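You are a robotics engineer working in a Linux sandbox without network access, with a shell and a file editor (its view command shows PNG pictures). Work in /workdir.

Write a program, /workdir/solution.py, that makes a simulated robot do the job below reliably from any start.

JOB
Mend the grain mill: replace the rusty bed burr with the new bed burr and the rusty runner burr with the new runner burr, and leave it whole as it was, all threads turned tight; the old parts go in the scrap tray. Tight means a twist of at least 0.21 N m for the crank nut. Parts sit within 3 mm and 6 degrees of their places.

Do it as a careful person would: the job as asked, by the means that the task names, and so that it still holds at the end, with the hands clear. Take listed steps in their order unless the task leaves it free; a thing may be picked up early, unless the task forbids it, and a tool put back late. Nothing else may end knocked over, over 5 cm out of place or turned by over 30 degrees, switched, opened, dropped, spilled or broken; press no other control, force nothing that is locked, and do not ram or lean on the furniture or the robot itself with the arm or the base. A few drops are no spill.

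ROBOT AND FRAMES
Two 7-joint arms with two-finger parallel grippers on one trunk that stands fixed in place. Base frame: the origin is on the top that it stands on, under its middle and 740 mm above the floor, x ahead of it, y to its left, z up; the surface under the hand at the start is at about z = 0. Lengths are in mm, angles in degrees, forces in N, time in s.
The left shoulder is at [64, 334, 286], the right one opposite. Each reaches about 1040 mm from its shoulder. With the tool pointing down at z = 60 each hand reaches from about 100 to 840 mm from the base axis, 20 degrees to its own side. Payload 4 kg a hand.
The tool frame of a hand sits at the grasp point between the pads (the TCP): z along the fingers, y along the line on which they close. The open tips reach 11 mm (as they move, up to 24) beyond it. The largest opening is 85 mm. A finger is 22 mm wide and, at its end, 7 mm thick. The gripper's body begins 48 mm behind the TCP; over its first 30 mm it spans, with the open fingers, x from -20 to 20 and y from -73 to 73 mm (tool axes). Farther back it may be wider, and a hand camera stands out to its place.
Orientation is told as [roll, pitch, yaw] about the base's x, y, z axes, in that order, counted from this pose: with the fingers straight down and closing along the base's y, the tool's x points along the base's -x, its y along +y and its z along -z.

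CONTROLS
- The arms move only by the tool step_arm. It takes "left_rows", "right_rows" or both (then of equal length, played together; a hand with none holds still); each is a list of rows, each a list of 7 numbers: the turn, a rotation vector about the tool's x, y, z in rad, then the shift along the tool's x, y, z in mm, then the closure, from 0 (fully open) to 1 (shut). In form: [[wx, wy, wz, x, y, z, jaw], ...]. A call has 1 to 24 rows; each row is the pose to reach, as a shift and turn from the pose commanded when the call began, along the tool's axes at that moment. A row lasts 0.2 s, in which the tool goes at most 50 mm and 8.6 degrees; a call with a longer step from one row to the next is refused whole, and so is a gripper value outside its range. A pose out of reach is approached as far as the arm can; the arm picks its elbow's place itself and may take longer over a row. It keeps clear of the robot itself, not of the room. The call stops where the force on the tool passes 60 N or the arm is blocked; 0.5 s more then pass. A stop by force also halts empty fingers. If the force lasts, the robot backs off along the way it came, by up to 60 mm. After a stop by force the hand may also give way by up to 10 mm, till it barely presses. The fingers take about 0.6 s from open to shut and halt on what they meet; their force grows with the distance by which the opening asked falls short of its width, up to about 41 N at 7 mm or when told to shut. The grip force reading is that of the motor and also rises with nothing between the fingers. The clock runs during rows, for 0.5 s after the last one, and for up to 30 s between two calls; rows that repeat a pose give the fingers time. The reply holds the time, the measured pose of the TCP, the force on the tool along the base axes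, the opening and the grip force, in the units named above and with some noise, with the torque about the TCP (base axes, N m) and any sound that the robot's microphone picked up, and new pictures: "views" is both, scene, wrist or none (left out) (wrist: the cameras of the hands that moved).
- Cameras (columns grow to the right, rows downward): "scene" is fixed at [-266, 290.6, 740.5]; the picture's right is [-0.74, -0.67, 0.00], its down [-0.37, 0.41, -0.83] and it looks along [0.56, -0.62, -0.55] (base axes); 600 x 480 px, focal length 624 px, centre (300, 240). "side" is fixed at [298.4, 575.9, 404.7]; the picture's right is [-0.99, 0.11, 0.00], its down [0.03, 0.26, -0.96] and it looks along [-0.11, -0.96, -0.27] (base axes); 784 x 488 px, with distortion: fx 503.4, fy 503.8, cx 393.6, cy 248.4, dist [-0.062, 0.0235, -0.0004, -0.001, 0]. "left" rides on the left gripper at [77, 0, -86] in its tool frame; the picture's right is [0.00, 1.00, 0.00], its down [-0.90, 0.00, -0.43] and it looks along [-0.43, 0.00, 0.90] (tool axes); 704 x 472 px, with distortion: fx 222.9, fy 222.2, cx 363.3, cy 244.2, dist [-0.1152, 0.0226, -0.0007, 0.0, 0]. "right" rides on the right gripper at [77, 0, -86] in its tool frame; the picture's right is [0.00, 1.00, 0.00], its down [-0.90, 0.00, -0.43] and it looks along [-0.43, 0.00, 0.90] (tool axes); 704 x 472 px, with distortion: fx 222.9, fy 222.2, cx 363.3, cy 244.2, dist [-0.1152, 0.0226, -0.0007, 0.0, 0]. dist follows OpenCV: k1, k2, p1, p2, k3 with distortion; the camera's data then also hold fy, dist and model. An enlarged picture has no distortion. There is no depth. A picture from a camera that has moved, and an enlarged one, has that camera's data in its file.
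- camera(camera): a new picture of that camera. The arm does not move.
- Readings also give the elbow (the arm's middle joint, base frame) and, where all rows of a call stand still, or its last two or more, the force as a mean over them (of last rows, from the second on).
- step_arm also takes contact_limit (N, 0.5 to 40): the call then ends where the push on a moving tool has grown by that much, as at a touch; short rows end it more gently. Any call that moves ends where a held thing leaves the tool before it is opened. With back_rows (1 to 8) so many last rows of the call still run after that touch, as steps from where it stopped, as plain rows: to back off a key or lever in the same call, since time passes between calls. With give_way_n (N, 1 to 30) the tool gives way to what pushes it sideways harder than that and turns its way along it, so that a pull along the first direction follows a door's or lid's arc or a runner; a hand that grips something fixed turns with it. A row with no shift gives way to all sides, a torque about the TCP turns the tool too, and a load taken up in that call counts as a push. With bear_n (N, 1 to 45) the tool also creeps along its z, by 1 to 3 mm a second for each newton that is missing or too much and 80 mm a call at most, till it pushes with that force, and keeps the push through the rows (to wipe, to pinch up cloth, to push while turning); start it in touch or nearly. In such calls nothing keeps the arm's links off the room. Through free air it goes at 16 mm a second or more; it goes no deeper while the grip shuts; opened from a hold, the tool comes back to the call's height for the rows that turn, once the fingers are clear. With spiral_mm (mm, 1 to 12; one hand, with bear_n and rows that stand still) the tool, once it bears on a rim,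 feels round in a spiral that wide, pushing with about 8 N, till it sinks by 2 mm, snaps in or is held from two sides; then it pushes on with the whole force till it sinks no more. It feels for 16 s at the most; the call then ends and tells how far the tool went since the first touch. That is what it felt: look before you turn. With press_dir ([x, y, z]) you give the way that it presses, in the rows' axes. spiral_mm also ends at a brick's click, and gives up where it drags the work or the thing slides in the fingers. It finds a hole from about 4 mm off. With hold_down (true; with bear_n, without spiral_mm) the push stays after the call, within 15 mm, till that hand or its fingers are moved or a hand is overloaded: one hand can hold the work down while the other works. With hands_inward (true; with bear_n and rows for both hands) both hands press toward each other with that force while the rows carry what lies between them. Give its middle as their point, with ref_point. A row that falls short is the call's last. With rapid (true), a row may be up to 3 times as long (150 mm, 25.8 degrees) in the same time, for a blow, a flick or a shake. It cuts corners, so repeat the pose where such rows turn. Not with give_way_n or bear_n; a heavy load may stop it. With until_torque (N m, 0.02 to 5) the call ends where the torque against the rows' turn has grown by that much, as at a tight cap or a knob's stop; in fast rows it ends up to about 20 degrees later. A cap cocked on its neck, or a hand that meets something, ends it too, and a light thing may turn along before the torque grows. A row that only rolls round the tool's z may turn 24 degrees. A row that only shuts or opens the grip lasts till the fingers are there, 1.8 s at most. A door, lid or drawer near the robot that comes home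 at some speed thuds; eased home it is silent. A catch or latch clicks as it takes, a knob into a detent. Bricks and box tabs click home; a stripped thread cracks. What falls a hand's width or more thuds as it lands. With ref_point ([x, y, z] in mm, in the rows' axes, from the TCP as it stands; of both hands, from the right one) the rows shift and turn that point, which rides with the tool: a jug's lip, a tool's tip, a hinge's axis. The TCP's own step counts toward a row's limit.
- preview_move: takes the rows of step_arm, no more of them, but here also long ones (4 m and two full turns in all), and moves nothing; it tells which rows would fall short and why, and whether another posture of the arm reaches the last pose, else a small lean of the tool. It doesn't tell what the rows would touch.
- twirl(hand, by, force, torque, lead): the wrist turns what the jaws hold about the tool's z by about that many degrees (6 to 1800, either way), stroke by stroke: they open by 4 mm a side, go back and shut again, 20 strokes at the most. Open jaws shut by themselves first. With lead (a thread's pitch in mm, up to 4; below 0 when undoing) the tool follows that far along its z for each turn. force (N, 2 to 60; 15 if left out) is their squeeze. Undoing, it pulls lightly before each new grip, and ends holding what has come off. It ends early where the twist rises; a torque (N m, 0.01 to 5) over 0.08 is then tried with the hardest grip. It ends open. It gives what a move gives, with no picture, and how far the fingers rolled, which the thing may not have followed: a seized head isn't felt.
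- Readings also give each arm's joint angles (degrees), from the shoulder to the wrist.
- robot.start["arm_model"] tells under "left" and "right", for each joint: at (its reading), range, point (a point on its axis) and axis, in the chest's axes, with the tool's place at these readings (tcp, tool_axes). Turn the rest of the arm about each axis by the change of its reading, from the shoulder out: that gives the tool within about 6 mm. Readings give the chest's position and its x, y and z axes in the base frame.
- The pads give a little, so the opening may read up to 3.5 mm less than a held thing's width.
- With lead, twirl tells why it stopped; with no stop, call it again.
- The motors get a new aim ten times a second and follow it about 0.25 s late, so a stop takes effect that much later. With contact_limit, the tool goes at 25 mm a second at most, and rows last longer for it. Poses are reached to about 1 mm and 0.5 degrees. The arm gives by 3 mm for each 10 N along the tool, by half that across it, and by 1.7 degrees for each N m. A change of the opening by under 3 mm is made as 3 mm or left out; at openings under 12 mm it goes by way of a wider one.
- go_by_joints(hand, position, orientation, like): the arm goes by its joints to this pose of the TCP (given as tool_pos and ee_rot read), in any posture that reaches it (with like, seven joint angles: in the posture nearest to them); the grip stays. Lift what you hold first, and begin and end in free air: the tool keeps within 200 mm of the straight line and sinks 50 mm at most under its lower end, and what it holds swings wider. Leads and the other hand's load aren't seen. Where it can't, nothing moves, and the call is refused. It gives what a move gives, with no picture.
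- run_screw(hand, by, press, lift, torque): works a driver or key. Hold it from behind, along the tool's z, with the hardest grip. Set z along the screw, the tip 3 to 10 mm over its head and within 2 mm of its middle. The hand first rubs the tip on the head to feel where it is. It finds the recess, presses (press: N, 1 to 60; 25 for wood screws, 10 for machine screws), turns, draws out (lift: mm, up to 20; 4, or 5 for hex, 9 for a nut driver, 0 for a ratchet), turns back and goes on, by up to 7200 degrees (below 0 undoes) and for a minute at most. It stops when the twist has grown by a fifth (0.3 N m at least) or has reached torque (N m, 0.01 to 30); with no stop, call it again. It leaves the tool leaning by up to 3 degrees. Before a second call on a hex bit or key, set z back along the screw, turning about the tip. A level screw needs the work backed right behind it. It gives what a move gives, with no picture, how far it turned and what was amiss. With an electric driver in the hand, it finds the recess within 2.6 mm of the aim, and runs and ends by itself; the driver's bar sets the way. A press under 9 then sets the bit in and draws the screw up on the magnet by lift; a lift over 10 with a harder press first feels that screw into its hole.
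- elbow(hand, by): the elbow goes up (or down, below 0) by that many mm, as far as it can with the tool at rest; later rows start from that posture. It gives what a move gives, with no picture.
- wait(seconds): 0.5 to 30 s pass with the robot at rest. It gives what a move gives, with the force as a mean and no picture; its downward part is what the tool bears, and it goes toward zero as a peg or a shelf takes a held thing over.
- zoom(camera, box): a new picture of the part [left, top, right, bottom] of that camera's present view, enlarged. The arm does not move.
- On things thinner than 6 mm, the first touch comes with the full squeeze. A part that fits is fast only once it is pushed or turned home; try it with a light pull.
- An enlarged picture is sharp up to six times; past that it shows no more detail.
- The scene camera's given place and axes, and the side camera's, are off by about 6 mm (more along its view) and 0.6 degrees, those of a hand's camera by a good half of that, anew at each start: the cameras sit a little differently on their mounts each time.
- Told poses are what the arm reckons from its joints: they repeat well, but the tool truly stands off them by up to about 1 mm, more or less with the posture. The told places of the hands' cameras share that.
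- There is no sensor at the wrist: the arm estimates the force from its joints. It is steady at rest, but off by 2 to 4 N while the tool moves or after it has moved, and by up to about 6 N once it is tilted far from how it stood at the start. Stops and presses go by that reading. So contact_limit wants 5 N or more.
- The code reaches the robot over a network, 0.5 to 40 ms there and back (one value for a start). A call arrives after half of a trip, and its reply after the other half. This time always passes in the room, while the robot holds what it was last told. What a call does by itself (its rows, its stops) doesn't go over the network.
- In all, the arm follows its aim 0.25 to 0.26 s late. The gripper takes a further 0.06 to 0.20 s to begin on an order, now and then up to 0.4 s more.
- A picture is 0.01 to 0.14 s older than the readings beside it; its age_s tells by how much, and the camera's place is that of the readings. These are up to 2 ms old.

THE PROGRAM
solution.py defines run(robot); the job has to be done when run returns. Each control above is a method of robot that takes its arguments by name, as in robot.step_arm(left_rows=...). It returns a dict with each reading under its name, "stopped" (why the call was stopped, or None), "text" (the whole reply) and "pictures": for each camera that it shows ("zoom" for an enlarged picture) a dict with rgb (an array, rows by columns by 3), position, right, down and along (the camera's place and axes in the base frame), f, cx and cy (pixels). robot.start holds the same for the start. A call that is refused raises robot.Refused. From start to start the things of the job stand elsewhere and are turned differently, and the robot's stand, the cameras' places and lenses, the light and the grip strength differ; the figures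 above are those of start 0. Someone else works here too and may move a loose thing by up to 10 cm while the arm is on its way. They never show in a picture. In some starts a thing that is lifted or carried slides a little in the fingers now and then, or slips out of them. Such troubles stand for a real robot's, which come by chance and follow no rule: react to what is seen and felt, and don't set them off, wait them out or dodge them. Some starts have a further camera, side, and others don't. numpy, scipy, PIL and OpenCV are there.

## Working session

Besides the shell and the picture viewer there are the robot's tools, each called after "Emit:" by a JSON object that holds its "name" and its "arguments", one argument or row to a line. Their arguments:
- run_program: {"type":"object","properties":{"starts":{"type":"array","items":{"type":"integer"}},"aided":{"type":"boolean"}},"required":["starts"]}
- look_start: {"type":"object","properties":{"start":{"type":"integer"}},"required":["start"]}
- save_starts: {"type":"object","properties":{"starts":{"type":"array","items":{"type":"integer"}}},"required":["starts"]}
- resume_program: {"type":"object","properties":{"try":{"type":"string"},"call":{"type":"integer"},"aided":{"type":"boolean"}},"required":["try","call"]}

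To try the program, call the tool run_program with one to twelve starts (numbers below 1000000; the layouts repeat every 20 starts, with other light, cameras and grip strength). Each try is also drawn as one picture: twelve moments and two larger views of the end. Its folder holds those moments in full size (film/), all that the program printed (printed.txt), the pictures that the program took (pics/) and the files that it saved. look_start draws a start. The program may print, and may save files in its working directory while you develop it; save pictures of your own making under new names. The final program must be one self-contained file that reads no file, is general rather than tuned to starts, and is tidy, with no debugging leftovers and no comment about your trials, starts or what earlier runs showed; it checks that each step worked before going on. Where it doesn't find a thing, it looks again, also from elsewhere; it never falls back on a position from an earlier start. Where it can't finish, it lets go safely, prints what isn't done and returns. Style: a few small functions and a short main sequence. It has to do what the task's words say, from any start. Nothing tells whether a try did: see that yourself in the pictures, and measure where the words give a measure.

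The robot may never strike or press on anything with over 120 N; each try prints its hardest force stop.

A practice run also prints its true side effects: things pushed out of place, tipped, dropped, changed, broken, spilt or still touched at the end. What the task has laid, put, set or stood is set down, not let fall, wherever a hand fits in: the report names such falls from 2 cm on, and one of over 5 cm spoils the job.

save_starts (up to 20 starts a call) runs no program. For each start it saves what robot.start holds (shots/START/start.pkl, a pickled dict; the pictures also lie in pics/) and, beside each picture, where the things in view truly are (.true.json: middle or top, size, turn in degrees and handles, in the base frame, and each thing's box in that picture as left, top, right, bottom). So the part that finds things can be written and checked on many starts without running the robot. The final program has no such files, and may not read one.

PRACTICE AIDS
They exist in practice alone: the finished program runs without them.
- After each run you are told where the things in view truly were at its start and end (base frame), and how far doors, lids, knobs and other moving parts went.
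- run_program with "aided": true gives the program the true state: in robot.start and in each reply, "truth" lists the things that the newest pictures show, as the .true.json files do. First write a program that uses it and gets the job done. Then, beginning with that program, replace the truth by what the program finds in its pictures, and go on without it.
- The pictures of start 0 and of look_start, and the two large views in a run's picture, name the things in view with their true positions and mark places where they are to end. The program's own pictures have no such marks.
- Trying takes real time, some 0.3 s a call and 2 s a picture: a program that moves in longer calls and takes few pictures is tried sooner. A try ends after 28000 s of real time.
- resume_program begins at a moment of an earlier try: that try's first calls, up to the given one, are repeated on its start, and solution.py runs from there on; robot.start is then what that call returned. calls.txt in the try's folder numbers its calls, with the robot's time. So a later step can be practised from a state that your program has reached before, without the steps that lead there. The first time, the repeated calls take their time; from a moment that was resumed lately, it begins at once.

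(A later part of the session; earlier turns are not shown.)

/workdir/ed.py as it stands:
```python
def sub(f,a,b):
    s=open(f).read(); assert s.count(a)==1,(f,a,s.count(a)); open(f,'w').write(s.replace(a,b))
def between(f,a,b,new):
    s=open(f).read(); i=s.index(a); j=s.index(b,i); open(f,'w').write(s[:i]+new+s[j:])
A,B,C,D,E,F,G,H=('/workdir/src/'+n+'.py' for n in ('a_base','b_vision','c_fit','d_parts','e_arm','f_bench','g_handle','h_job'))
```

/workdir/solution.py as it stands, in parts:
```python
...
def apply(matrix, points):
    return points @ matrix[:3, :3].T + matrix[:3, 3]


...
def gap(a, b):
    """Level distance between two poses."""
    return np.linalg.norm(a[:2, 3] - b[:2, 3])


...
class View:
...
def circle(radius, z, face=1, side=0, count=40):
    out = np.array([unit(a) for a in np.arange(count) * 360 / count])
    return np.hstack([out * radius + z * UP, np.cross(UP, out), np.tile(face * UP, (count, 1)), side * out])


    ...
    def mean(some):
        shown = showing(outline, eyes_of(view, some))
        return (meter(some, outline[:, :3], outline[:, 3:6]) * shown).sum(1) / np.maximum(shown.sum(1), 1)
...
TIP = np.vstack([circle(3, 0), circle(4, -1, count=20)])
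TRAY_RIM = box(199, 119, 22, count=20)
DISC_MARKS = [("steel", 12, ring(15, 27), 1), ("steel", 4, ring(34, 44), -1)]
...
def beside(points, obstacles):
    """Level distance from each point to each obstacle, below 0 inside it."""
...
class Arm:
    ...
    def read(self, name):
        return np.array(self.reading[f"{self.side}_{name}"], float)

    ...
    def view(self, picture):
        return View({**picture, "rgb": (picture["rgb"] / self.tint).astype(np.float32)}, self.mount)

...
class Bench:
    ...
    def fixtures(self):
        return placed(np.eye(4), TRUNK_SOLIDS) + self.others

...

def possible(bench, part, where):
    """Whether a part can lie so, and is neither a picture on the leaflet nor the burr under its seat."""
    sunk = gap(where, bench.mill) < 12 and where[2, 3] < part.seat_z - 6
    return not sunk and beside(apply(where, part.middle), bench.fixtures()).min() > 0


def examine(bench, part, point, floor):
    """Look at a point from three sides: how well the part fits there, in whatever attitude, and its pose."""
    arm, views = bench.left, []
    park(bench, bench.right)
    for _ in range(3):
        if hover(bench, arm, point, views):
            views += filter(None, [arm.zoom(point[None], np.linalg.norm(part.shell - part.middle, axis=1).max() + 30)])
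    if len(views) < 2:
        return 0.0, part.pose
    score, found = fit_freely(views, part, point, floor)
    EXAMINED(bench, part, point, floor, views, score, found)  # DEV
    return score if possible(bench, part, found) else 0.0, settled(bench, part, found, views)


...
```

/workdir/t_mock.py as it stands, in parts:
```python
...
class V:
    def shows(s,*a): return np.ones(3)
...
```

```bash
cd /workdir; cat > e1.py <<'EOF'
from ed import *
between(G,'def possible(','def examine(','''def possible(bench, part, where, views):
    """Whether a fit can be the part, and not the burr under its seat, a shadow or a picture on the leaflet."""
    if gap(where, bench.mill) < 12 and where[2, 3] < part.seat_z - 6:
        return False
    if part is bench.crank and all(view.shows("wood", apply(where, KNOB)).mean() < 0.05 for view in views):
        return False
    return beside(apply(where, part.middle), bench.fixtures()).min() > 0


''')
sub(G,'possible(bench, part, found) else','possible(bench, part, found, views) else')
sub(D,'TRAY_RIM = ','KNOB = circle(5, 28, count=8)[None, :, :3] + [85, 0, 0]     # points in the wooden knob of the crank\nTRAY_RIM = ')
EOF
python3 e1.py; rm e1.py; python3 build.py dev; (timeout 400 python3 t_search.py 69 > tmp/o1.txt 2>&1 & timeout 400 python3 t_mock.py 0 6 11 > tmp/o2.txt 2>&1; wait); grep -v "tray again" tmp/o1.txt; cut -c1-120 tmp/o2.txt; python3 build.py;  awk 'length>120{print FNR": "$0}' solution.py; python3 -c "import ast;ast.parse(open('solution.py').read())"; grep -n "LOG\|DEV\|SAVE\|OVER\|EXTRA\|STAGE\|_FREE\|truth" solution.py; cat build.py
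```

```text
1826 lines
69 runs/016_start128 crank [140.0, -74.0, 176.0] 18 believed (166.0 -2.7 209.4 y-74.4 l0.2) 6 5
   likely crank 0.48 [ 120. -150.   11.] 
   examined [ 120. -150.   11.] 0.0 0.09
   likely crank 0.40 [140. -29. 176.] 
   examined [140. -29. 176.] 162 0.29
   likely crank 0.35 [ 225. -405.   11.] 
   examined [ 225. -405.   11.] 0.0 0.43
   likely crank 0.32 [ 140. -125.   11.] 
   examined [ 140. -125.   11.] 0.0 0.10
  FOUND [139. -30. 173.] 19 93s
0 the mill is mended
t 402.8898532558784
    calls 208 reach 99 6s cl:34 hl:34 rr:30 rb:21 nb:20 nr:34 hl:34 cl:34 cn:43 travel 20.0
6 the mill is mended
t 438.272013431142
    calls 222 reach 99 28s cl:23 hl:33 rr:29 rb:20 nb:20 nb:23 nr:34 hl:33 cl:36 cn:42 travel 10.0
11 the mill is mended
t 439.35887280566106
    calls 222 reach 99 9s cl:34 hl:34 rr:30 rb:20 nb:38 nb:23 nr:34 hl:34 cl:34 cn:43 travel 20.0
1736 lines
import sys,glob,re
dev=len(sys.argv)>1
out=''
for f in sorted(glob.glob('src/[a-y]_*.py')):
    if f.endswith('_dev.py') and not dev: continue
    out+=open(f).read().rstrip('\n')+'\n\n\n'
if not dev: out=''.join(l for l in out.splitlines(True) if not l.rstrip().endswith('# DEV'))
out=out.rstrip('\n')+'\n'
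if len(sys.argv)>2: out+='\n'+open(sys.argv[2]).read()
open('solution.py','w').write(out)
compile(out,'solution.py','exec'); print(len(out.splitlines()),'lines')
```

```bash
cd /workdir; cp -r src tmp/src_v8; cp solution.py tmp/solution_v8_clean.py; grep -h "# DEV" src/[b-h]_*.py | grep -v "^ *\(LOG\|OVER\|SAVE\|EXTRA\|STAGE\|EXAMINED\|SEARCHED\)"
```

```text
    _FREE[:] = [verdict(views, part, first), verdict(views, part, second), leaning]  # DEV
    print("t", bench.left.reading["t"])  # DEV
```

Emit:
{"name": "run_program", "arguments": {
  "starts": [241,242,243,244,245,246,247,248,249,250,251,252]
}}

```text
start 241: the program ran to its end; ended at 606 s after 339 calls; force stops 0; side effects: none; picture: runs/019_start241/film.png
truly, at the start (base frame, mm): new bed burr middle [157.0, 74.0, 6.0], turned 161.0 degrees; new runner burr middle [339.0, 32.0, 34.0], turned 152.0 degrees; mill hopper middle [290.0, -130.0, 120.0], turned -90.0 degrees; mill crank middle [290.0, -171.0, 182.0], turned -90.0 degrees; crank nut middle [290.0, -130.0, 181.0], turned -90.0 degrees; rusty runner burr middle [290.0, -130.0, 138.0], turned -90.0 degrees; scrap tray top [330.0, -420.0, 4.0], turned -90.0 degrees; mill leaflet middle [593.0, -85.0, 133.0], turned -95.0 degrees; votive candle middle [420.0, 150.0, 20.0], turned 101.0 degrees
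truly, at the end (base frame, mm): new bed burr middle [290.0, -130.0, 98.0], turned 179.0 degrees; new runner burr middle [290.0, -130.0, 138.0], turned 94.0 degrees; mill hopper middle [290.0, -130.0, 120.0], turned -90.0 degrees; mill crank middle [292.0, -170.0, 182.0], turned -87.0 degrees; crank nut middle [290.0, -130.0, 181.0], turned -169.0 degrees; rusty bed burr middle [331.0, -365.0, 10.0], turned -151.0 degrees; rusty runner burr middle [331.0, -450.0, 38.0], turned -150.0 degrees; scrap tray top [330.0, -420.0, 4.0], turned -90.0 degrees; mill leaflet middle [593.0, -85.0, 133.0], turned -95.0 degrees; scrap tray middle [330.0, -420.0, 11.0], turned -90.0 degrees; votive candle middle [420.0, 150.0, 20.0], turned 101.0 degrees
the mill is mended

start 242: the program ran to its end; ended at 751 s after 410 calls; force stops 0; side effects: none; picture: runs/019_start242/film.png
truly, at the start (base frame, mm): new bed burr middle [104.0, -111.0, 6.0], turned -122.0 degrees; new runner burr middle [355.0, -53.0, 34.0], turned -69.0 degrees; mill hopper middle [240.0, -180.0, 120.0], turned -90.0 degrees; mill crank middle [240.0, -221.0, 182.0], turned -90.0 degrees; crank nut middle [240.0, -180.0, 181.0], turned -90.0 degrees; rusty runner burr middle [240.0, -180.0, 138.0], turned -90.0 degrees; scrap tray top [280.0, -470.0, 4.0], turned -90.0 degrees; scrap tray middle [280.0, -470.0, 11.0], turned -90.0 degrees; mill leaflet middle [542.0, -248.0, 133.0], turned -90.0 degrees; votive candle middle [370.0, 100.0, 20.0], turned 101.0 degrees
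truly, at the end (base frame, mm): new bed burr middle [240.0, -180.0, 98.0], turned -89.0 degrees; new runner burr middle [240.0, -181.0, 138.0], turned -88.0 degrees; mill hopper middle [240.0, -180.0, 120.0], turned -78.0 degrees; mill crank middle [241.0, -221.0, 182.0], turned -89.0 degrees; crank nut middle [240.0, -180.0, 181.0], turned -143.0 degrees; rusty bed burr middle [281.0, -415.0, 10.0], turned -150.0 degrees; rusty runner burr middle [283.0, -502.0, 38.0], turned -119.0 degrees; scrap tray top [280.0, -470.0, 4.0], turned -90.0 degrees; mill leaflet middle [542.0, -248.0, 133.0], turned -90.0 degrees; scrap tray middle [280.0, -470.0, 11.0], turned -90.0 degrees; votive candle middle [370.0, 100.0, 20.0], turned 101.0 degrees
the new bed burr slipped in the fingers
the hopper slipped in the fingers
the crank nut is not where it was
the mill is mended

start 243: the program ran to its end; ended at 1325 s after 665 calls; force stops 0; side effects: none; picture: runs/019_start243/film.png
truly, at the start (base frame, mm): new bed burr middle [152.0, 208.0, 6.0], turned -58.0 degrees; new runner burr middle [320.0, 261.0, 34.0], turned 21.0 degrees; mill hopper middle [340.0, 70.0, 120.0], turned -90.0 degrees; mill crank middle [340.0, 29.0, 182.0], turned -90.0 degrees; crank nut middle [340.0, 70.0, 181.0], turned -90.0 degrees; rusty runner burr middle [340.0, 70.0, 138.0], turned -90.0 degrees; scrap tray top [380.0, -220.0, 4.0], turned -90.0 degrees; mill leaflet middle [579.0, -13.0, 133.0], turned -86.0 degrees; scrap tray middle [380.0, -220.0, 11.0], turned -90.0 degrees; votive candle middle [470.0, 350.0, 20.0], turned 101.0 degrees
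truly, at the end (base frame, mm): new bed burr middle [340.0, 70.0, 98.0], turned -179.0 degrees; new runner burr middle [340.0, 70.0, 138.0], turned -92.0 degrees; mill hopper middle [340.0, 70.0, 120.0], turned -93.0 degrees; mill crank middle [339.0, 30.0, 182.0], turned -92.0 degrees; crank nut middle [340.0, 70.0, 181.0], turned -169.0 degrees; rusty bed burr middle [380.0, -180.0, 10.0], turned -179.0 degrees; rusty runner burr middle [363.0, -252.0, 38.0], turned 149.0 degrees; scrap tray top [380.0, -220.0, 4.0], turned -90.0 degrees; mill leaflet middle [579.0, -13.0, 133.0], turned -86.0 degrees; scrap tray middle [380.0, -220.0, 11.0], turned -90.0 degrees; votive candle middle [470.0, 350.0, 20.0], turned 101.0 degrees
the new bed burr slipped in the fingers
the crank slipped in the fingers
the crank slipped in the fingers
the crank slipped in the fingers
the crank slipped in the fingers
the mill is mended

start 244: the program ran to its end; ended at 611 s after 333 calls; force stops 0; side effects: none; picture: runs/019_start244/film.png
truly, at the start (base frame, mm): new bed burr middle [9.0, -130.0, 6.0], turned 57.0 degrees; new runner burr middle [237.0, 37.0, 34.0], turned 92.0 degrees; mill hopper middle [190.0, -130.0, 120.0], turned -90.0 degrees; mill crank middle [190.0, -171.0, 182.0], turned -90.0 degrees; crank nut middle [190.0, -130.0, 181.0], turned -90.0 degrees; rusty runner burr middle [190.0, -130.0, 138.0], turned -90.0 degrees; scrap tray top [230.0, -420.0, 4.0], turned -90.0 degrees; mill leaflet middle [469.0, -257.0, 133.0], turned -88.0 degrees; scrap tray middle [230.0, -420.0, 11.0], turned -90.0 degrees
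truly, at the end (base frame, mm): new bed burr middle [190.0, -130.0, 98.0], turned 180.0 degrees; new runner burr middle [190.0, -130.0, 138.0], turned 91.0 degrees; mill hopper middle [190.0, -130.0, 120.0], turned -90.0 degrees; mill crank middle [190.0, -170.0, 182.0], turned -90.0 degrees; crank nut middle [190.0, -130.0, 181.0], turned -49.0 degrees; rusty bed burr middle [232.0, -381.0, 10.0], turned -150.0 degrees; rusty runner burr middle [232.0, -453.0, 38.0], turned -91.0 degrees; scrap tray top [230.0, -420.0, 4.0], turned -90.0 degrees; mill leaflet middle [469.0, -257.0, 133.0], turned -88.0 degrees; scrap tray middle [230.0, -420.0, 11.0], turned -90.0 degrees; votive candle middle [320.0, 150.0, 20.0], turned 101.0 degrees
the crank slipped in the fingers
the mill is mended

start 245: the program ran to its end; ended at 616 s after 344 calls; force stops 0; side effects: none; picture: runs/019_start245/film.png
truly, at the start (base frame, mm): new bed burr middle [214.0, -25.0, 6.0], turned -20.0 degrees; new runner burr middle [33.0, -121.0, 34.0], turned 72.0 degrees; mill hopper middle [190.0, -180.0, 120.0], turned -90.0 degrees; mill crank middle [190.0, -221.0, 182.0], turned -90.0 degrees; crank nut middle [190.0, -180.0, 181.0], turned -90.0 degrees; rusty runner burr middle [190.0, -180.0, 138.0], turned -90.0 degrees; scrap tray top [230.0, -470.0, 4.0], turned -90.0 degrees; mill leaflet middle [479.0, -185.0, 133.0], turned -92.0 degrees; votive candle middle [320.0, 100.0, 20.0], turned 101.0 degrees; scrap tray middle [230.0, -470.0, 11.0], turned -90.0 degrees
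truly, at the end (base frame, mm): new bed burr middle [190.0, -180.0, 98.0], turned -1.0 degrees; new runner burr middle [190.0, -180.0, 138.0], turned 89.0 degrees; mill hopper middle [190.0, -180.0, 120.0], turned -90.0 degrees; mill crank middle [189.0, -221.0, 182.0], turned -91.0 degrees; crank nut middle [190.0, -180.0, 181.0], turned -110.0 degrees; rusty bed burr middle [231.0, -416.0, 10.0], turned -59.0 degrees; rusty runner burr middle [231.0, -499.0, 38.0], turned -61.0 degrees; scrap tray top [230.0, -470.0, 4.0], turned -90.0 degrees; mill leaflet middle [479.0, -185.0, 133.0], turned -92.0 degrees; votive candle middle [320.0, 100.0, 20.0], turned 101.0 degrees; scrap tray middle [230.0, -470.0, 11.0], turned -90.0 degrees
the mill is mended

start 246: the program ran to its end; ended at 621 s after 340 calls; force stops 0; side effects: none; picture: runs/019_start246/film.png
truly, at the start (base frame, mm): new bed burr middle [43.0, -205.0, 6.0], turned -35.0 degrees; new runner burr middle [234.0, -192.0, 34.0], turned -39.0 degrees; mill hopper middle [140.0, -80.0, 120.0], turned -90.0 degrees; mill crank middle [140.0, -121.0, 182.0], turned -90.0 degrees; crank nut middle [140.0, -80.0, 181.0], turned -90.0 degrees; rusty runner burr middle [140.0, -80.0, 138.0], turned -90.0 degrees; scrap tray top [180.0, -370.0, 4.0], turned -90.0 degrees; mill leaflet middle [426.0, -17.0, 133.0], turned -88.0 degrees
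truly, at the end (base frame, mm): new bed burr middle [140.0, -80.0, 98.0], turned -90.0 degrees; new runner burr middle [140.0, -79.0, 138.0], turned -87.0 degrees; mill hopper middle [140.0, -80.0, 120.0], turned -91.0 degrees; mill crank middle [141.0, -120.0, 182.0], turned -88.0 degrees; crank nut middle [140.0, -80.0, 181.0], turned -44.0 degrees; rusty bed burr middle [181.0, -329.0, 10.0], turned -180.0 degrees; rusty runner burr middle [182.0, -401.0, 38.0], turned -60.0 degrees; scrap tray top [180.0, -370.0, 4.0], turned -90.0 degrees; mill leaflet middle [426.0, -17.0, 133.0], turned -88.0 degrees; scrap tray middle [180.0, -370.0, 11.0], turned -90.0 degrees; votive candle middle [270.0, 200.0, 20.0], turned 101.0 degrees
the mill is mended

start 247: the program ran to its end; ended at 589 s after 335 calls; force stops 0; side effects: none; picture: runs/019_start247/film.png
truly, at the start (base frame, mm): new bed burr middle [209.0, 154.0, 6.0], turned -74.0 degrees; new runner burr middle [363.0, -14.0, 34.0], turned -140.0 degrees; mill hopper middle [240.0, -130.0, 120.0], turned -90.0 degrees; mill crank middle [240.0, -171.0, 182.0], turned -90.0 degrees; crank nut middle [240.0, -130.0, 181.0], turned -90.0 degrees; rusty runner burr middle [240.0, -130.0, 138.0], turned -90.0 degrees; scrap tray top [280.0, -420.0, 4.0], turned -90.0 degrees; mill leaflet middle [564.0, -152.0, 133.0], turned -90.0 degrees; votive candle middle [370.0, 150.0, 20.0], turned 101.0 degrees
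truly, at the end (base frame, mm): new bed burr middle [240.0, -130.0, 98.0], turned 89.0 degrees; new runner burr middle [240.0, -130.0, 138.0], turned -89.0 degrees; mill hopper middle [240.0, -130.0, 120.0], turned -90.0 degrees; mill crank middle [240.0, -170.0, 182.0], turned -90.0 degrees; crank nut middle [240.0, -130.0, 181.0], turned -173.0 degrees; rusty bed burr middle [280.0, -379.0, 10.0], turned -149.0 degrees; rusty runner burr middle [283.0, -452.0, 38.0], turned -90.0 degrees; scrap tray top [280.0, -420.0, 4.0], turned -90.0 degrees; mill leaflet middle [564.0, -152.0, 133.0], turned -90.0 degrees; scrap tray middle [280.0, -420.0, 11.0], turned -90.0 degrees; votive candle middle [370.0, 150.0, 20.0], turned 101.0 degrees
the mill is mended

start 248: the program ran to its end; ended at 694 s after 362 calls; force stops 0; side effects: none; picture: runs/019_start248/film.png
truly, at the start (base frame, mm): new bed burr middle [69.0, 142.0, 6.0], turned 174.0 degrees; new runner burr middle [262.0, 114.0, 34.0], turned 20.0 degrees; mill hopper middle [140.0, -30.0, 120.0], turned -90.0 degrees; mill crank middle [140.0, -71.0, 182.0], turned -90.0 degrees; crank nut middle [140.0, -30.0, 181.0], turned -90.0 degrees; rusty runner burr middle [140.0, -30.0, 138.0], turned -90.0 degrees; scrap tray top [180.0, -320.0, 4.0], turned -90.0 degrees; mill leaflet middle [425.0, -139.0, 133.0], turned -88.0 degrees
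truly, at the end (base frame, mm): new bed burr middle [140.0, -30.0, 98.0], turned -91.0 degrees; new runner burr middle [140.0, -30.0, 138.0], turned -89.0 degrees; mill hopper middle [139.0, -30.0, 120.0], turned -90.0 degrees; mill crank middle [141.0, -71.0, 182.0], turned -90.0 degrees; crank nut middle [140.0, -30.0, 181.0], turned -134.0 degrees; rusty bed burr middle [180.0, -280.0, 10.0], turned -180.0 degrees; rusty runner burr middle [180.0, -352.0, 38.0], turned -180.0 degrees; scrap tray top [180.0, -320.0, 4.0], turned -90.0 degrees; mill leaflet middle [425.0, -139.0, 133.0], turned -88.0 degrees; scrap tray middle [180.0, -320.0, 11.0], turned -90.0 degrees; votive candle middle [270.0, 250.0, 20.0], turned 101.0 degrees
the mill is mended

start 249: the program ran to its end; ended at 634 s after 332 calls; force stops 0; side effects: none; picture: runs/019_start249/film.png
truly, at the start (base frame, mm): new bed burr middle [156.0, 249.0, 6.0], turned 57.0 degrees; new runner burr middle [292.0, 77.0, 34.0], turned 176.0 degrees; mill hopper middle [240.0, -80.0, 120.0], turned -90.0 degrees; mill crank middle [240.0, -121.0, 182.0], turned -90.0 degrees; crank nut middle [240.0, -80.0, 181.0], turned -90.0 degrees; rusty runner burr middle [240.0, -80.0, 138.0], turned -90.0 degrees; scrap tray top [280.0, -370.0, 4.0], turned -90.0 degrees; mill leaflet middle [462.0, -72.0, 133.0], turned -90.0 degrees; scrap tray middle [280.0, -370.0, 11.0], turned -90.0 degrees; votive candle middle [370.0, 200.0, 20.0], turned 101.0 degrees
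truly, at the end (base frame, mm): new bed burr middle [240.0, -80.0, 98.0], turned -2.0 degrees; new runner burr middle [240.0, -80.0, 138.0], turned 91.0 degrees; mill hopper middle [240.0, -80.0, 120.0], turned -90.0 degrees; mill crank middle [241.0, -121.0, 182.0], turned -90.0 degrees; crank nut middle [240.0, -80.0, 181.0], turned -151.0 degrees; rusty bed burr middle [283.0, -330.0, 10.0], turned -149.0 degrees; rusty runner burr middle [282.0, -402.0, 38.0], turned -59.0 degrees; scrap tray top [280.0, -370.0, 4.0], turned -90.0 degrees; mill leaflet middle [462.0, -72.0, 133.0], turned -90.0 degrees; scrap tray middle [280.0, -370.0, 11.0], turned -90.0 degrees; votive candle middle [370.0, 200.0, 20.0], turned 101.0 degrees
the mill is mended

start 250: the program ran to its end; ended at 1566 s after 634 calls; force stops 0; side effects: none; picture: runs/019_start250/film.png
truly, at the start (base frame, mm): new bed burr middle [301.0, -46.0, 6.0], turned 107.0 degrees; new runner burr middle [237.0, 106.0, 34.0], turned 99.0 degrees; mill hopper middle [240.0, -180.0, 120.0], turned -90.0 degrees; mill crank middle [240.0, -221.0, 182.0], turned -90.0 degrees; crank nut middle [240.0, -180.0, 181.0], turned -90.0 degrees; rusty runner burr middle [240.0, -180.0, 138.0], turned -90.0 degrees; scrap tray top [280.0, -470.0, 4.0], turned -90.0 degrees; mill leaflet middle [553.0, -103.0, 133.0], turned -91.0 degrees; votive candle middle [370.0, 100.0, 20.0], turned 101.0 degrees; scrap tray middle [280.0, -470.0, 11.0], turned -90.0 degrees
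truly, at the end (base frame, mm): new bed burr middle [240.0, -180.0, 98.0], turned 90.0 degrees; new runner burr middle [240.0, -180.0, 138.0], turned 92.0 degrees; mill hopper middle [240.0, -179.0, 120.0], turned -95.0 degrees; mill crank middle [241.0, -222.0, 180.0], turned -88.0 degrees; crank nut middle [329.0, -139.0, 8.0], turned 6.0 degrees; rusty bed burr middle [283.0, -414.0, 10.0], turned -150.0 degrees; rusty runner burr middle [279.0, -501.0, 38.0], turned -62.0 degrees; scrap tray top [280.0, -470.0, 4.0], turned -90.0 degrees; mill leaflet middle [553.0, -103.0, 133.0], turned -91.0 degrees; votive candle middle [370.0, 100.0, 20.0], turned 101.0 degrees; stoneware mug middle [370.0, 280.0, 46.0], turned 166.0 degrees; scrap tray middle [280.0, -470.0, 11.0], turned -90.0 degrees
the crank nut slipped in the fingers
the crank nut slipped in the fingers
the crank nut had to be pushed clear
the crank nut had to be pushed clear
the crank nut had to be pushed clear
the crank nut had to be pushed clear
the crank nut had to be pushed clear
the crank nut had to be pushed clear
the crank nut had to be pushed clear
the crank nut had to be pushed clear
the crank nut had to be pushed clear
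the crank nut had to be pushed clear
it keeps going wrong; not done: fasten crank nut

start 251: the program ran to its end; ended at 599 s after 330 calls; force stops 0; side effects: none; picture: runs/019_start251/film.png
truly, at the start (base frame, mm): new bed burr middle [163.0, 293.0, 6.0], turned -118.0 degrees; new runner burr middle [409.0, 211.0, 34.0], turned 39.0 degrees; mill hopper middle [340.0, 70.0, 120.0], turned -90.0 degrees; mill crank middle [340.0, 29.0, 182.0], turned -90.0 degrees; crank nut middle [340.0, 70.0, 181.0], turned -90.0 degrees; rusty runner burr middle [340.0, 70.0, 138.0], turned -90.0 degrees; scrap tray top [380.0, -220.0, 4.0], turned -90.0 degrees; mill leaflet middle [607.0, -46.0, 133.0], turned -99.0 degrees; scrap tray middle [380.0, -220.0, 11.0], turned -90.0 degrees
truly, at the end (base frame, mm): new bed burr middle [340.0, 70.0, 98.0], turned 91.0 degrees; new runner burr middle [340.0, 71.0, 138.0], turned 90.0 degrees; mill hopper middle [341.0, 70.0, 120.0], turned -90.0 degrees; mill crank middle [340.0, 30.0, 182.0], turned -91.0 degrees; crank nut middle [340.0, 70.0, 181.0], turned -171.0 degrees; rusty bed burr middle [383.0, -178.0, 10.0], turned -180.0 degrees; rusty runner burr middle [366.0, -249.0, 38.0], turned -61.0 degrees; scrap tray top [380.0, -220.0, 4.0], turned -90.0 degrees; mill leaflet middle [607.0, -46.0, 133.0], turned -99.0 degrees; scrap tray middle [380.0, -220.0, 11.0], turned -90.0 degrees; votive candle middle [470.0, 350.0, 20.0], turned 101.0 degrees
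the mill is mended

start 252: the program ran to its end; ended at 632 s after 342 calls; force stops 0; side effects: none; picture: runs/019_start252/film.png
truly, at the start (base frame, mm): new bed burr middle [154.0, 90.0, 6.0], turned 110.0 degrees; new runner burr middle [373.0, 27.0, 34.0], turned 127.0 degrees; mill hopper middle [290.0, -130.0, 120.0], turned -90.0 degrees; mill crank middle [290.0, -171.0, 182.0], turned -90.0 degrees; crank nut middle [290.0, -130.0, 181.0], turned -90.0 degrees; rusty runner burr middle [290.0, -130.0, 138.0], turned -90.0 degrees; scrap tray top [330.0, -420.0, 4.0], turned -90.0 degrees; mill leaflet middle [557.0, -136.0, 133.0], turned -82.0 degrees; scrap tray middle [330.0, -420.0, 11.0], turned -90.0 degrees; votive candle middle [420.0, 150.0, 20.0], turned 101.0 degrees
truly, at the end (base frame, mm): new bed burr middle [290.0, -130.0, 98.0], turned -180.0 degrees; new runner burr middle [290.0, -130.0, 138.0], turned 91.0 degrees; mill hopper middle [290.0, -129.0, 120.0], turned -93.0 degrees; mill crank middle [290.0, -170.0, 182.0], turned -90.0 degrees; crank nut middle [290.0, -130.0, 181.0], turned -150.0 degrees; rusty bed burr middle [332.0, -365.0, 10.0], turned -151.0 degrees; rusty runner burr middle [332.0, -451.0, 38.0], turned -151.0 degrees; scrap tray top [330.0, -420.0, 4.0], turned -90.0 degrees; mill leaflet middle [557.0, -136.0, 133.0], turned -82.0 degrees; scrap tray middle [330.0, -420.0, 11.0], turned -90.0 degrees; votive candle middle [420.0, 150.0, 20.0], turned 101.0 degrees
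the mill is mended
```

```bash
cd /workdir && cmp solution.py tmp/solution_v8_clean.py && wc -l solution.py && ls runs | tail -15 && ls runs/019_start250 && cat runs/019_start250/printed.txt | tail -30
```

```text
1736 solution.py
018_start155
018_start157
018_start159
019_start241
019_start242
019_start243
019_start244
019_start245
019_start246
019_start247
019_start248
019_start249
019_start250
019_start251
019_start252
calls.txt
film
film.png
pics
printed.txt
solution.py
the crank nut slipped in the fingers
the crank nut slipped in the fingers
the crank nut had to be pushed clear
the crank nut had to be pushed clear
the crank nut had to be pushed clear
the crank nut had to be pushed clear
the crank nut had to be pushed clear
the crank nut had to be pushed clear
the crank nut had to be pushed clear
the crank nut had to be pushed clear
the crank nut had to be pushed clear
the crank nut had to be pushed clear
it keeps going wrong; not done: fasten crank nut
```

View /workdir/runs/019_start250/film.png

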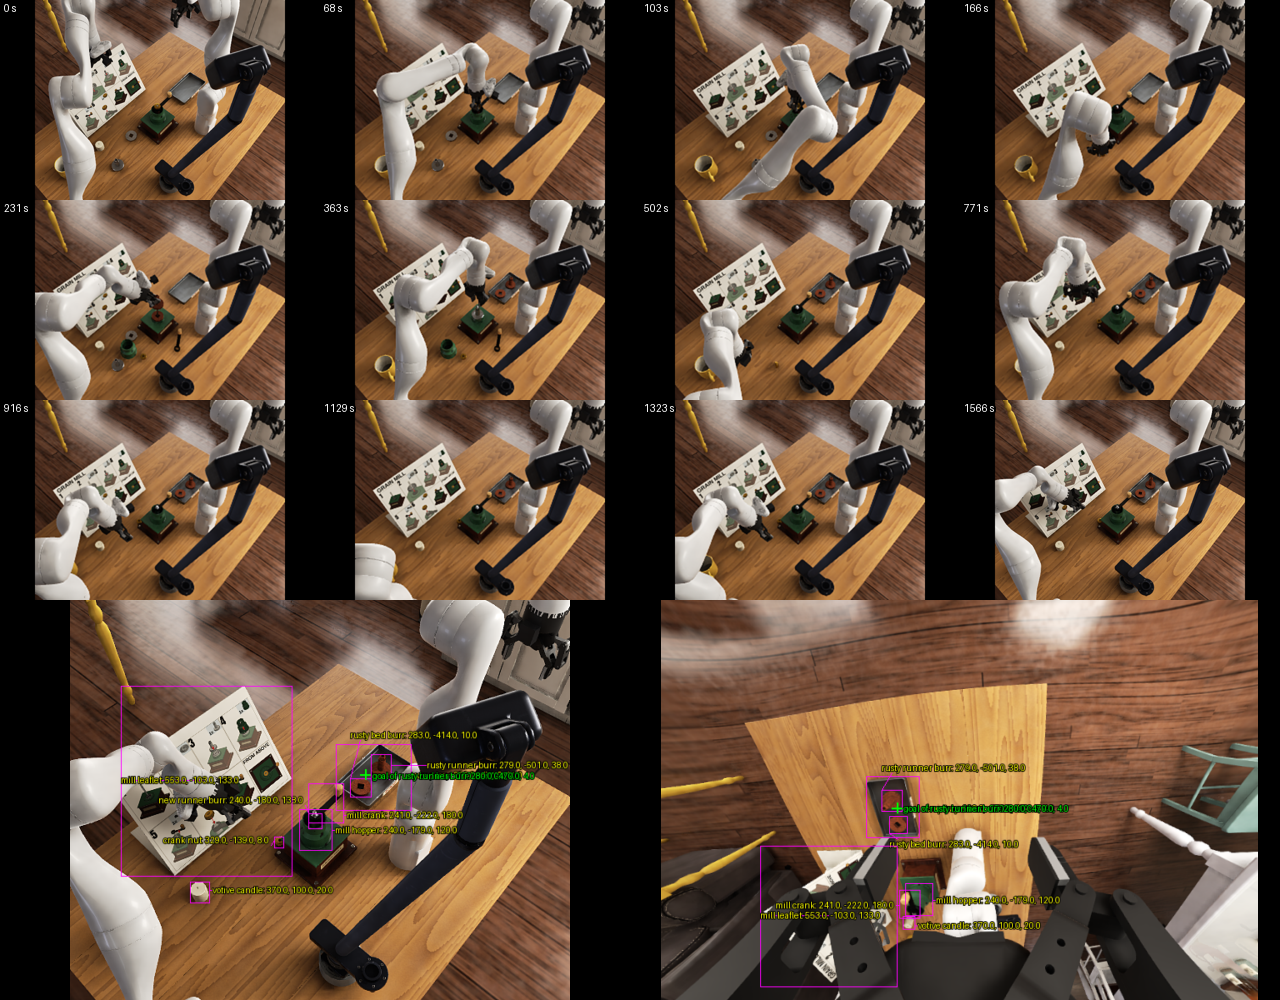

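```bash
cd /workdir && wc -l runs/019_start250/calls.txt && ls runs/019_start250/pics | wc -l && awk 'NR>=200' runs/019_start250/calls.txt | cut -c1-170 | head -150
```

```text
634 runs/019_start250/calls.txt
250
200 343.1 s step_arm
201 344.4 s step_arm
202 345.4 s step_arm
203 345.6 s preview_move
204 349.7 s step_arm
205 349.7 s zoom
206 352.1 s zoom
207 353.5 s step_arm
208 358.6 s step_arm
209 359.7 s step_arm
210 361.0 s step_arm
211 361.1 s zoom
212 362.7 s preview_move
213 362.7 s preview_move
214 364.6 s step_arm
215 364.7 s zoom
216 365.6 s step_arm
217 369.3 s step_arm
218 370.7 s step_arm
219 371.6 s step_arm
220 371.8 s preview_move
221 375.3 s step_arm
222 375.3 s zoom
223 377.1 s zoom
224 378.5 s step_arm
225 383.4 s step_arm
226 384.9 s step_arm
227 386.2 s step_arm
228 387.6 s step_arm
229 387.6 s zoom
230 387.9 s preview_move
231 388.0 s preview_move
232 391.2 s step_arm
233 391.2 s zoom
234 393.6 s step_arm
235 397.4 s step_arm
236 398.7 s step_arm
237 399.6 s step_arm
238 399.7 s preview_move
239 403.6 s step_arm
240 403.6 s zoom
241 406.6 s zoom
242 407.7 s step_arm
243 410.4 s step_arm
244 410.4 s zoom
245 413.4 s step_arm
246 414.5 s step_arm
247 414.5 s zoom
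248 416.0 s preview_move
249 416.0 s preview_move
250 419.6 s step_arm
251 419.6 s zoom
252 420.6 s step_arm
253 424.4 s step_arm
254 425.7 s step_arm
255 426.6 s step_arm
256 426.7 s preview_move
257 427.9 s step_arm
258 428.9 s step_arm
259 430.0 s step_arm
260 431.5 s step_arm
261 431.6 s preview_move
262 433.6 s step_arm
263 433.6 s camera
264 434.6 s preview_move
265 437.5 s step_arm
266 437.5 s camera
267 443.1 s preview_move
268 445.8 s step_arm
269 445.8 s zoom
270 445.9 s preview_move
271 448.9 s step_arm
272 448.9 s zoom
273 449.0 s preview_move
274 454.0 s step_arm
275 454.7 s step_arm
276 454.7 s zoom
277 473.8 s preview_move
278 473.9 s preview_move
279 477.4 s step_arm
280 477.4 s zoom
281 478.4 s step_arm
282 482.1 s step_arm
283 483.5 s step_arm
284 484.4 s step_arm
285 484.4 s preview_move
286 486.6 s step_arm
287 489.2 s step_arm
288 490.3 s step_arm
289 491.7 s step_arm
290 491.7 s zoom
291 492.0 s preview_move
292 494.3 s step_arm
293 494.3 s zoom
294 494.4 s preview_move
295 497.4 s step_arm
296 497.4 s zoom
297 497.5 s preview_move
298 502.4 s step_arm
299 503.1 s step_arm
300 503.2 s zoom
301 521.3 s preview_move
302 521.4 s preview_move
303 524.1 s step_arm
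304 524.1 s zoom
305 525.1 s step_arm
306 529.1 s step_arm
307 530.2 s step_arm
308 531.1 s step_arm
309 531.3 s preview_move
310 536.5 s step_arm
311 539.9 s step_arm
312 544.0 s elbow
313 546.6 s step_arm
314 547.9 s step_arm
315 549.2 s step_arm
316 549.3 s zoom
317 549.6 s preview_move
318 552.9 s step_arm
319 554.3 s elbow
320 554.3 s zoom
321 554.4 s preview_move
322 557.4 s step_arm
323 557.4 s zoom
324 557.5 s preview_move
325 560.8 s step_arm
326 560.8 s zoom
327 579.0 s preview_move
328 579.1 s preview_move
329 582.8 s step_arm
330 584.3 s elbow
331 584.3 s zoom
332 585.2 s step_arm
333 589.2 s step_arm
334 590.3 s step_arm
335 591.2 s step_arm
336 591.4 s preview_move
337 593.4 s step_arm
338 594.3 s step_arm
339 595.6 s step_arm
340 597.2 s step_arm
341 597.2 s preview_move
342 598.8 s step_arm
343 598.8 s camera
344 599.6 s preview_move
345 602.0 s step_arm
346 602.0 s camera
347 607.0 s preview_move
348 609.2 s step_arm
349 609.2 s zoom
```

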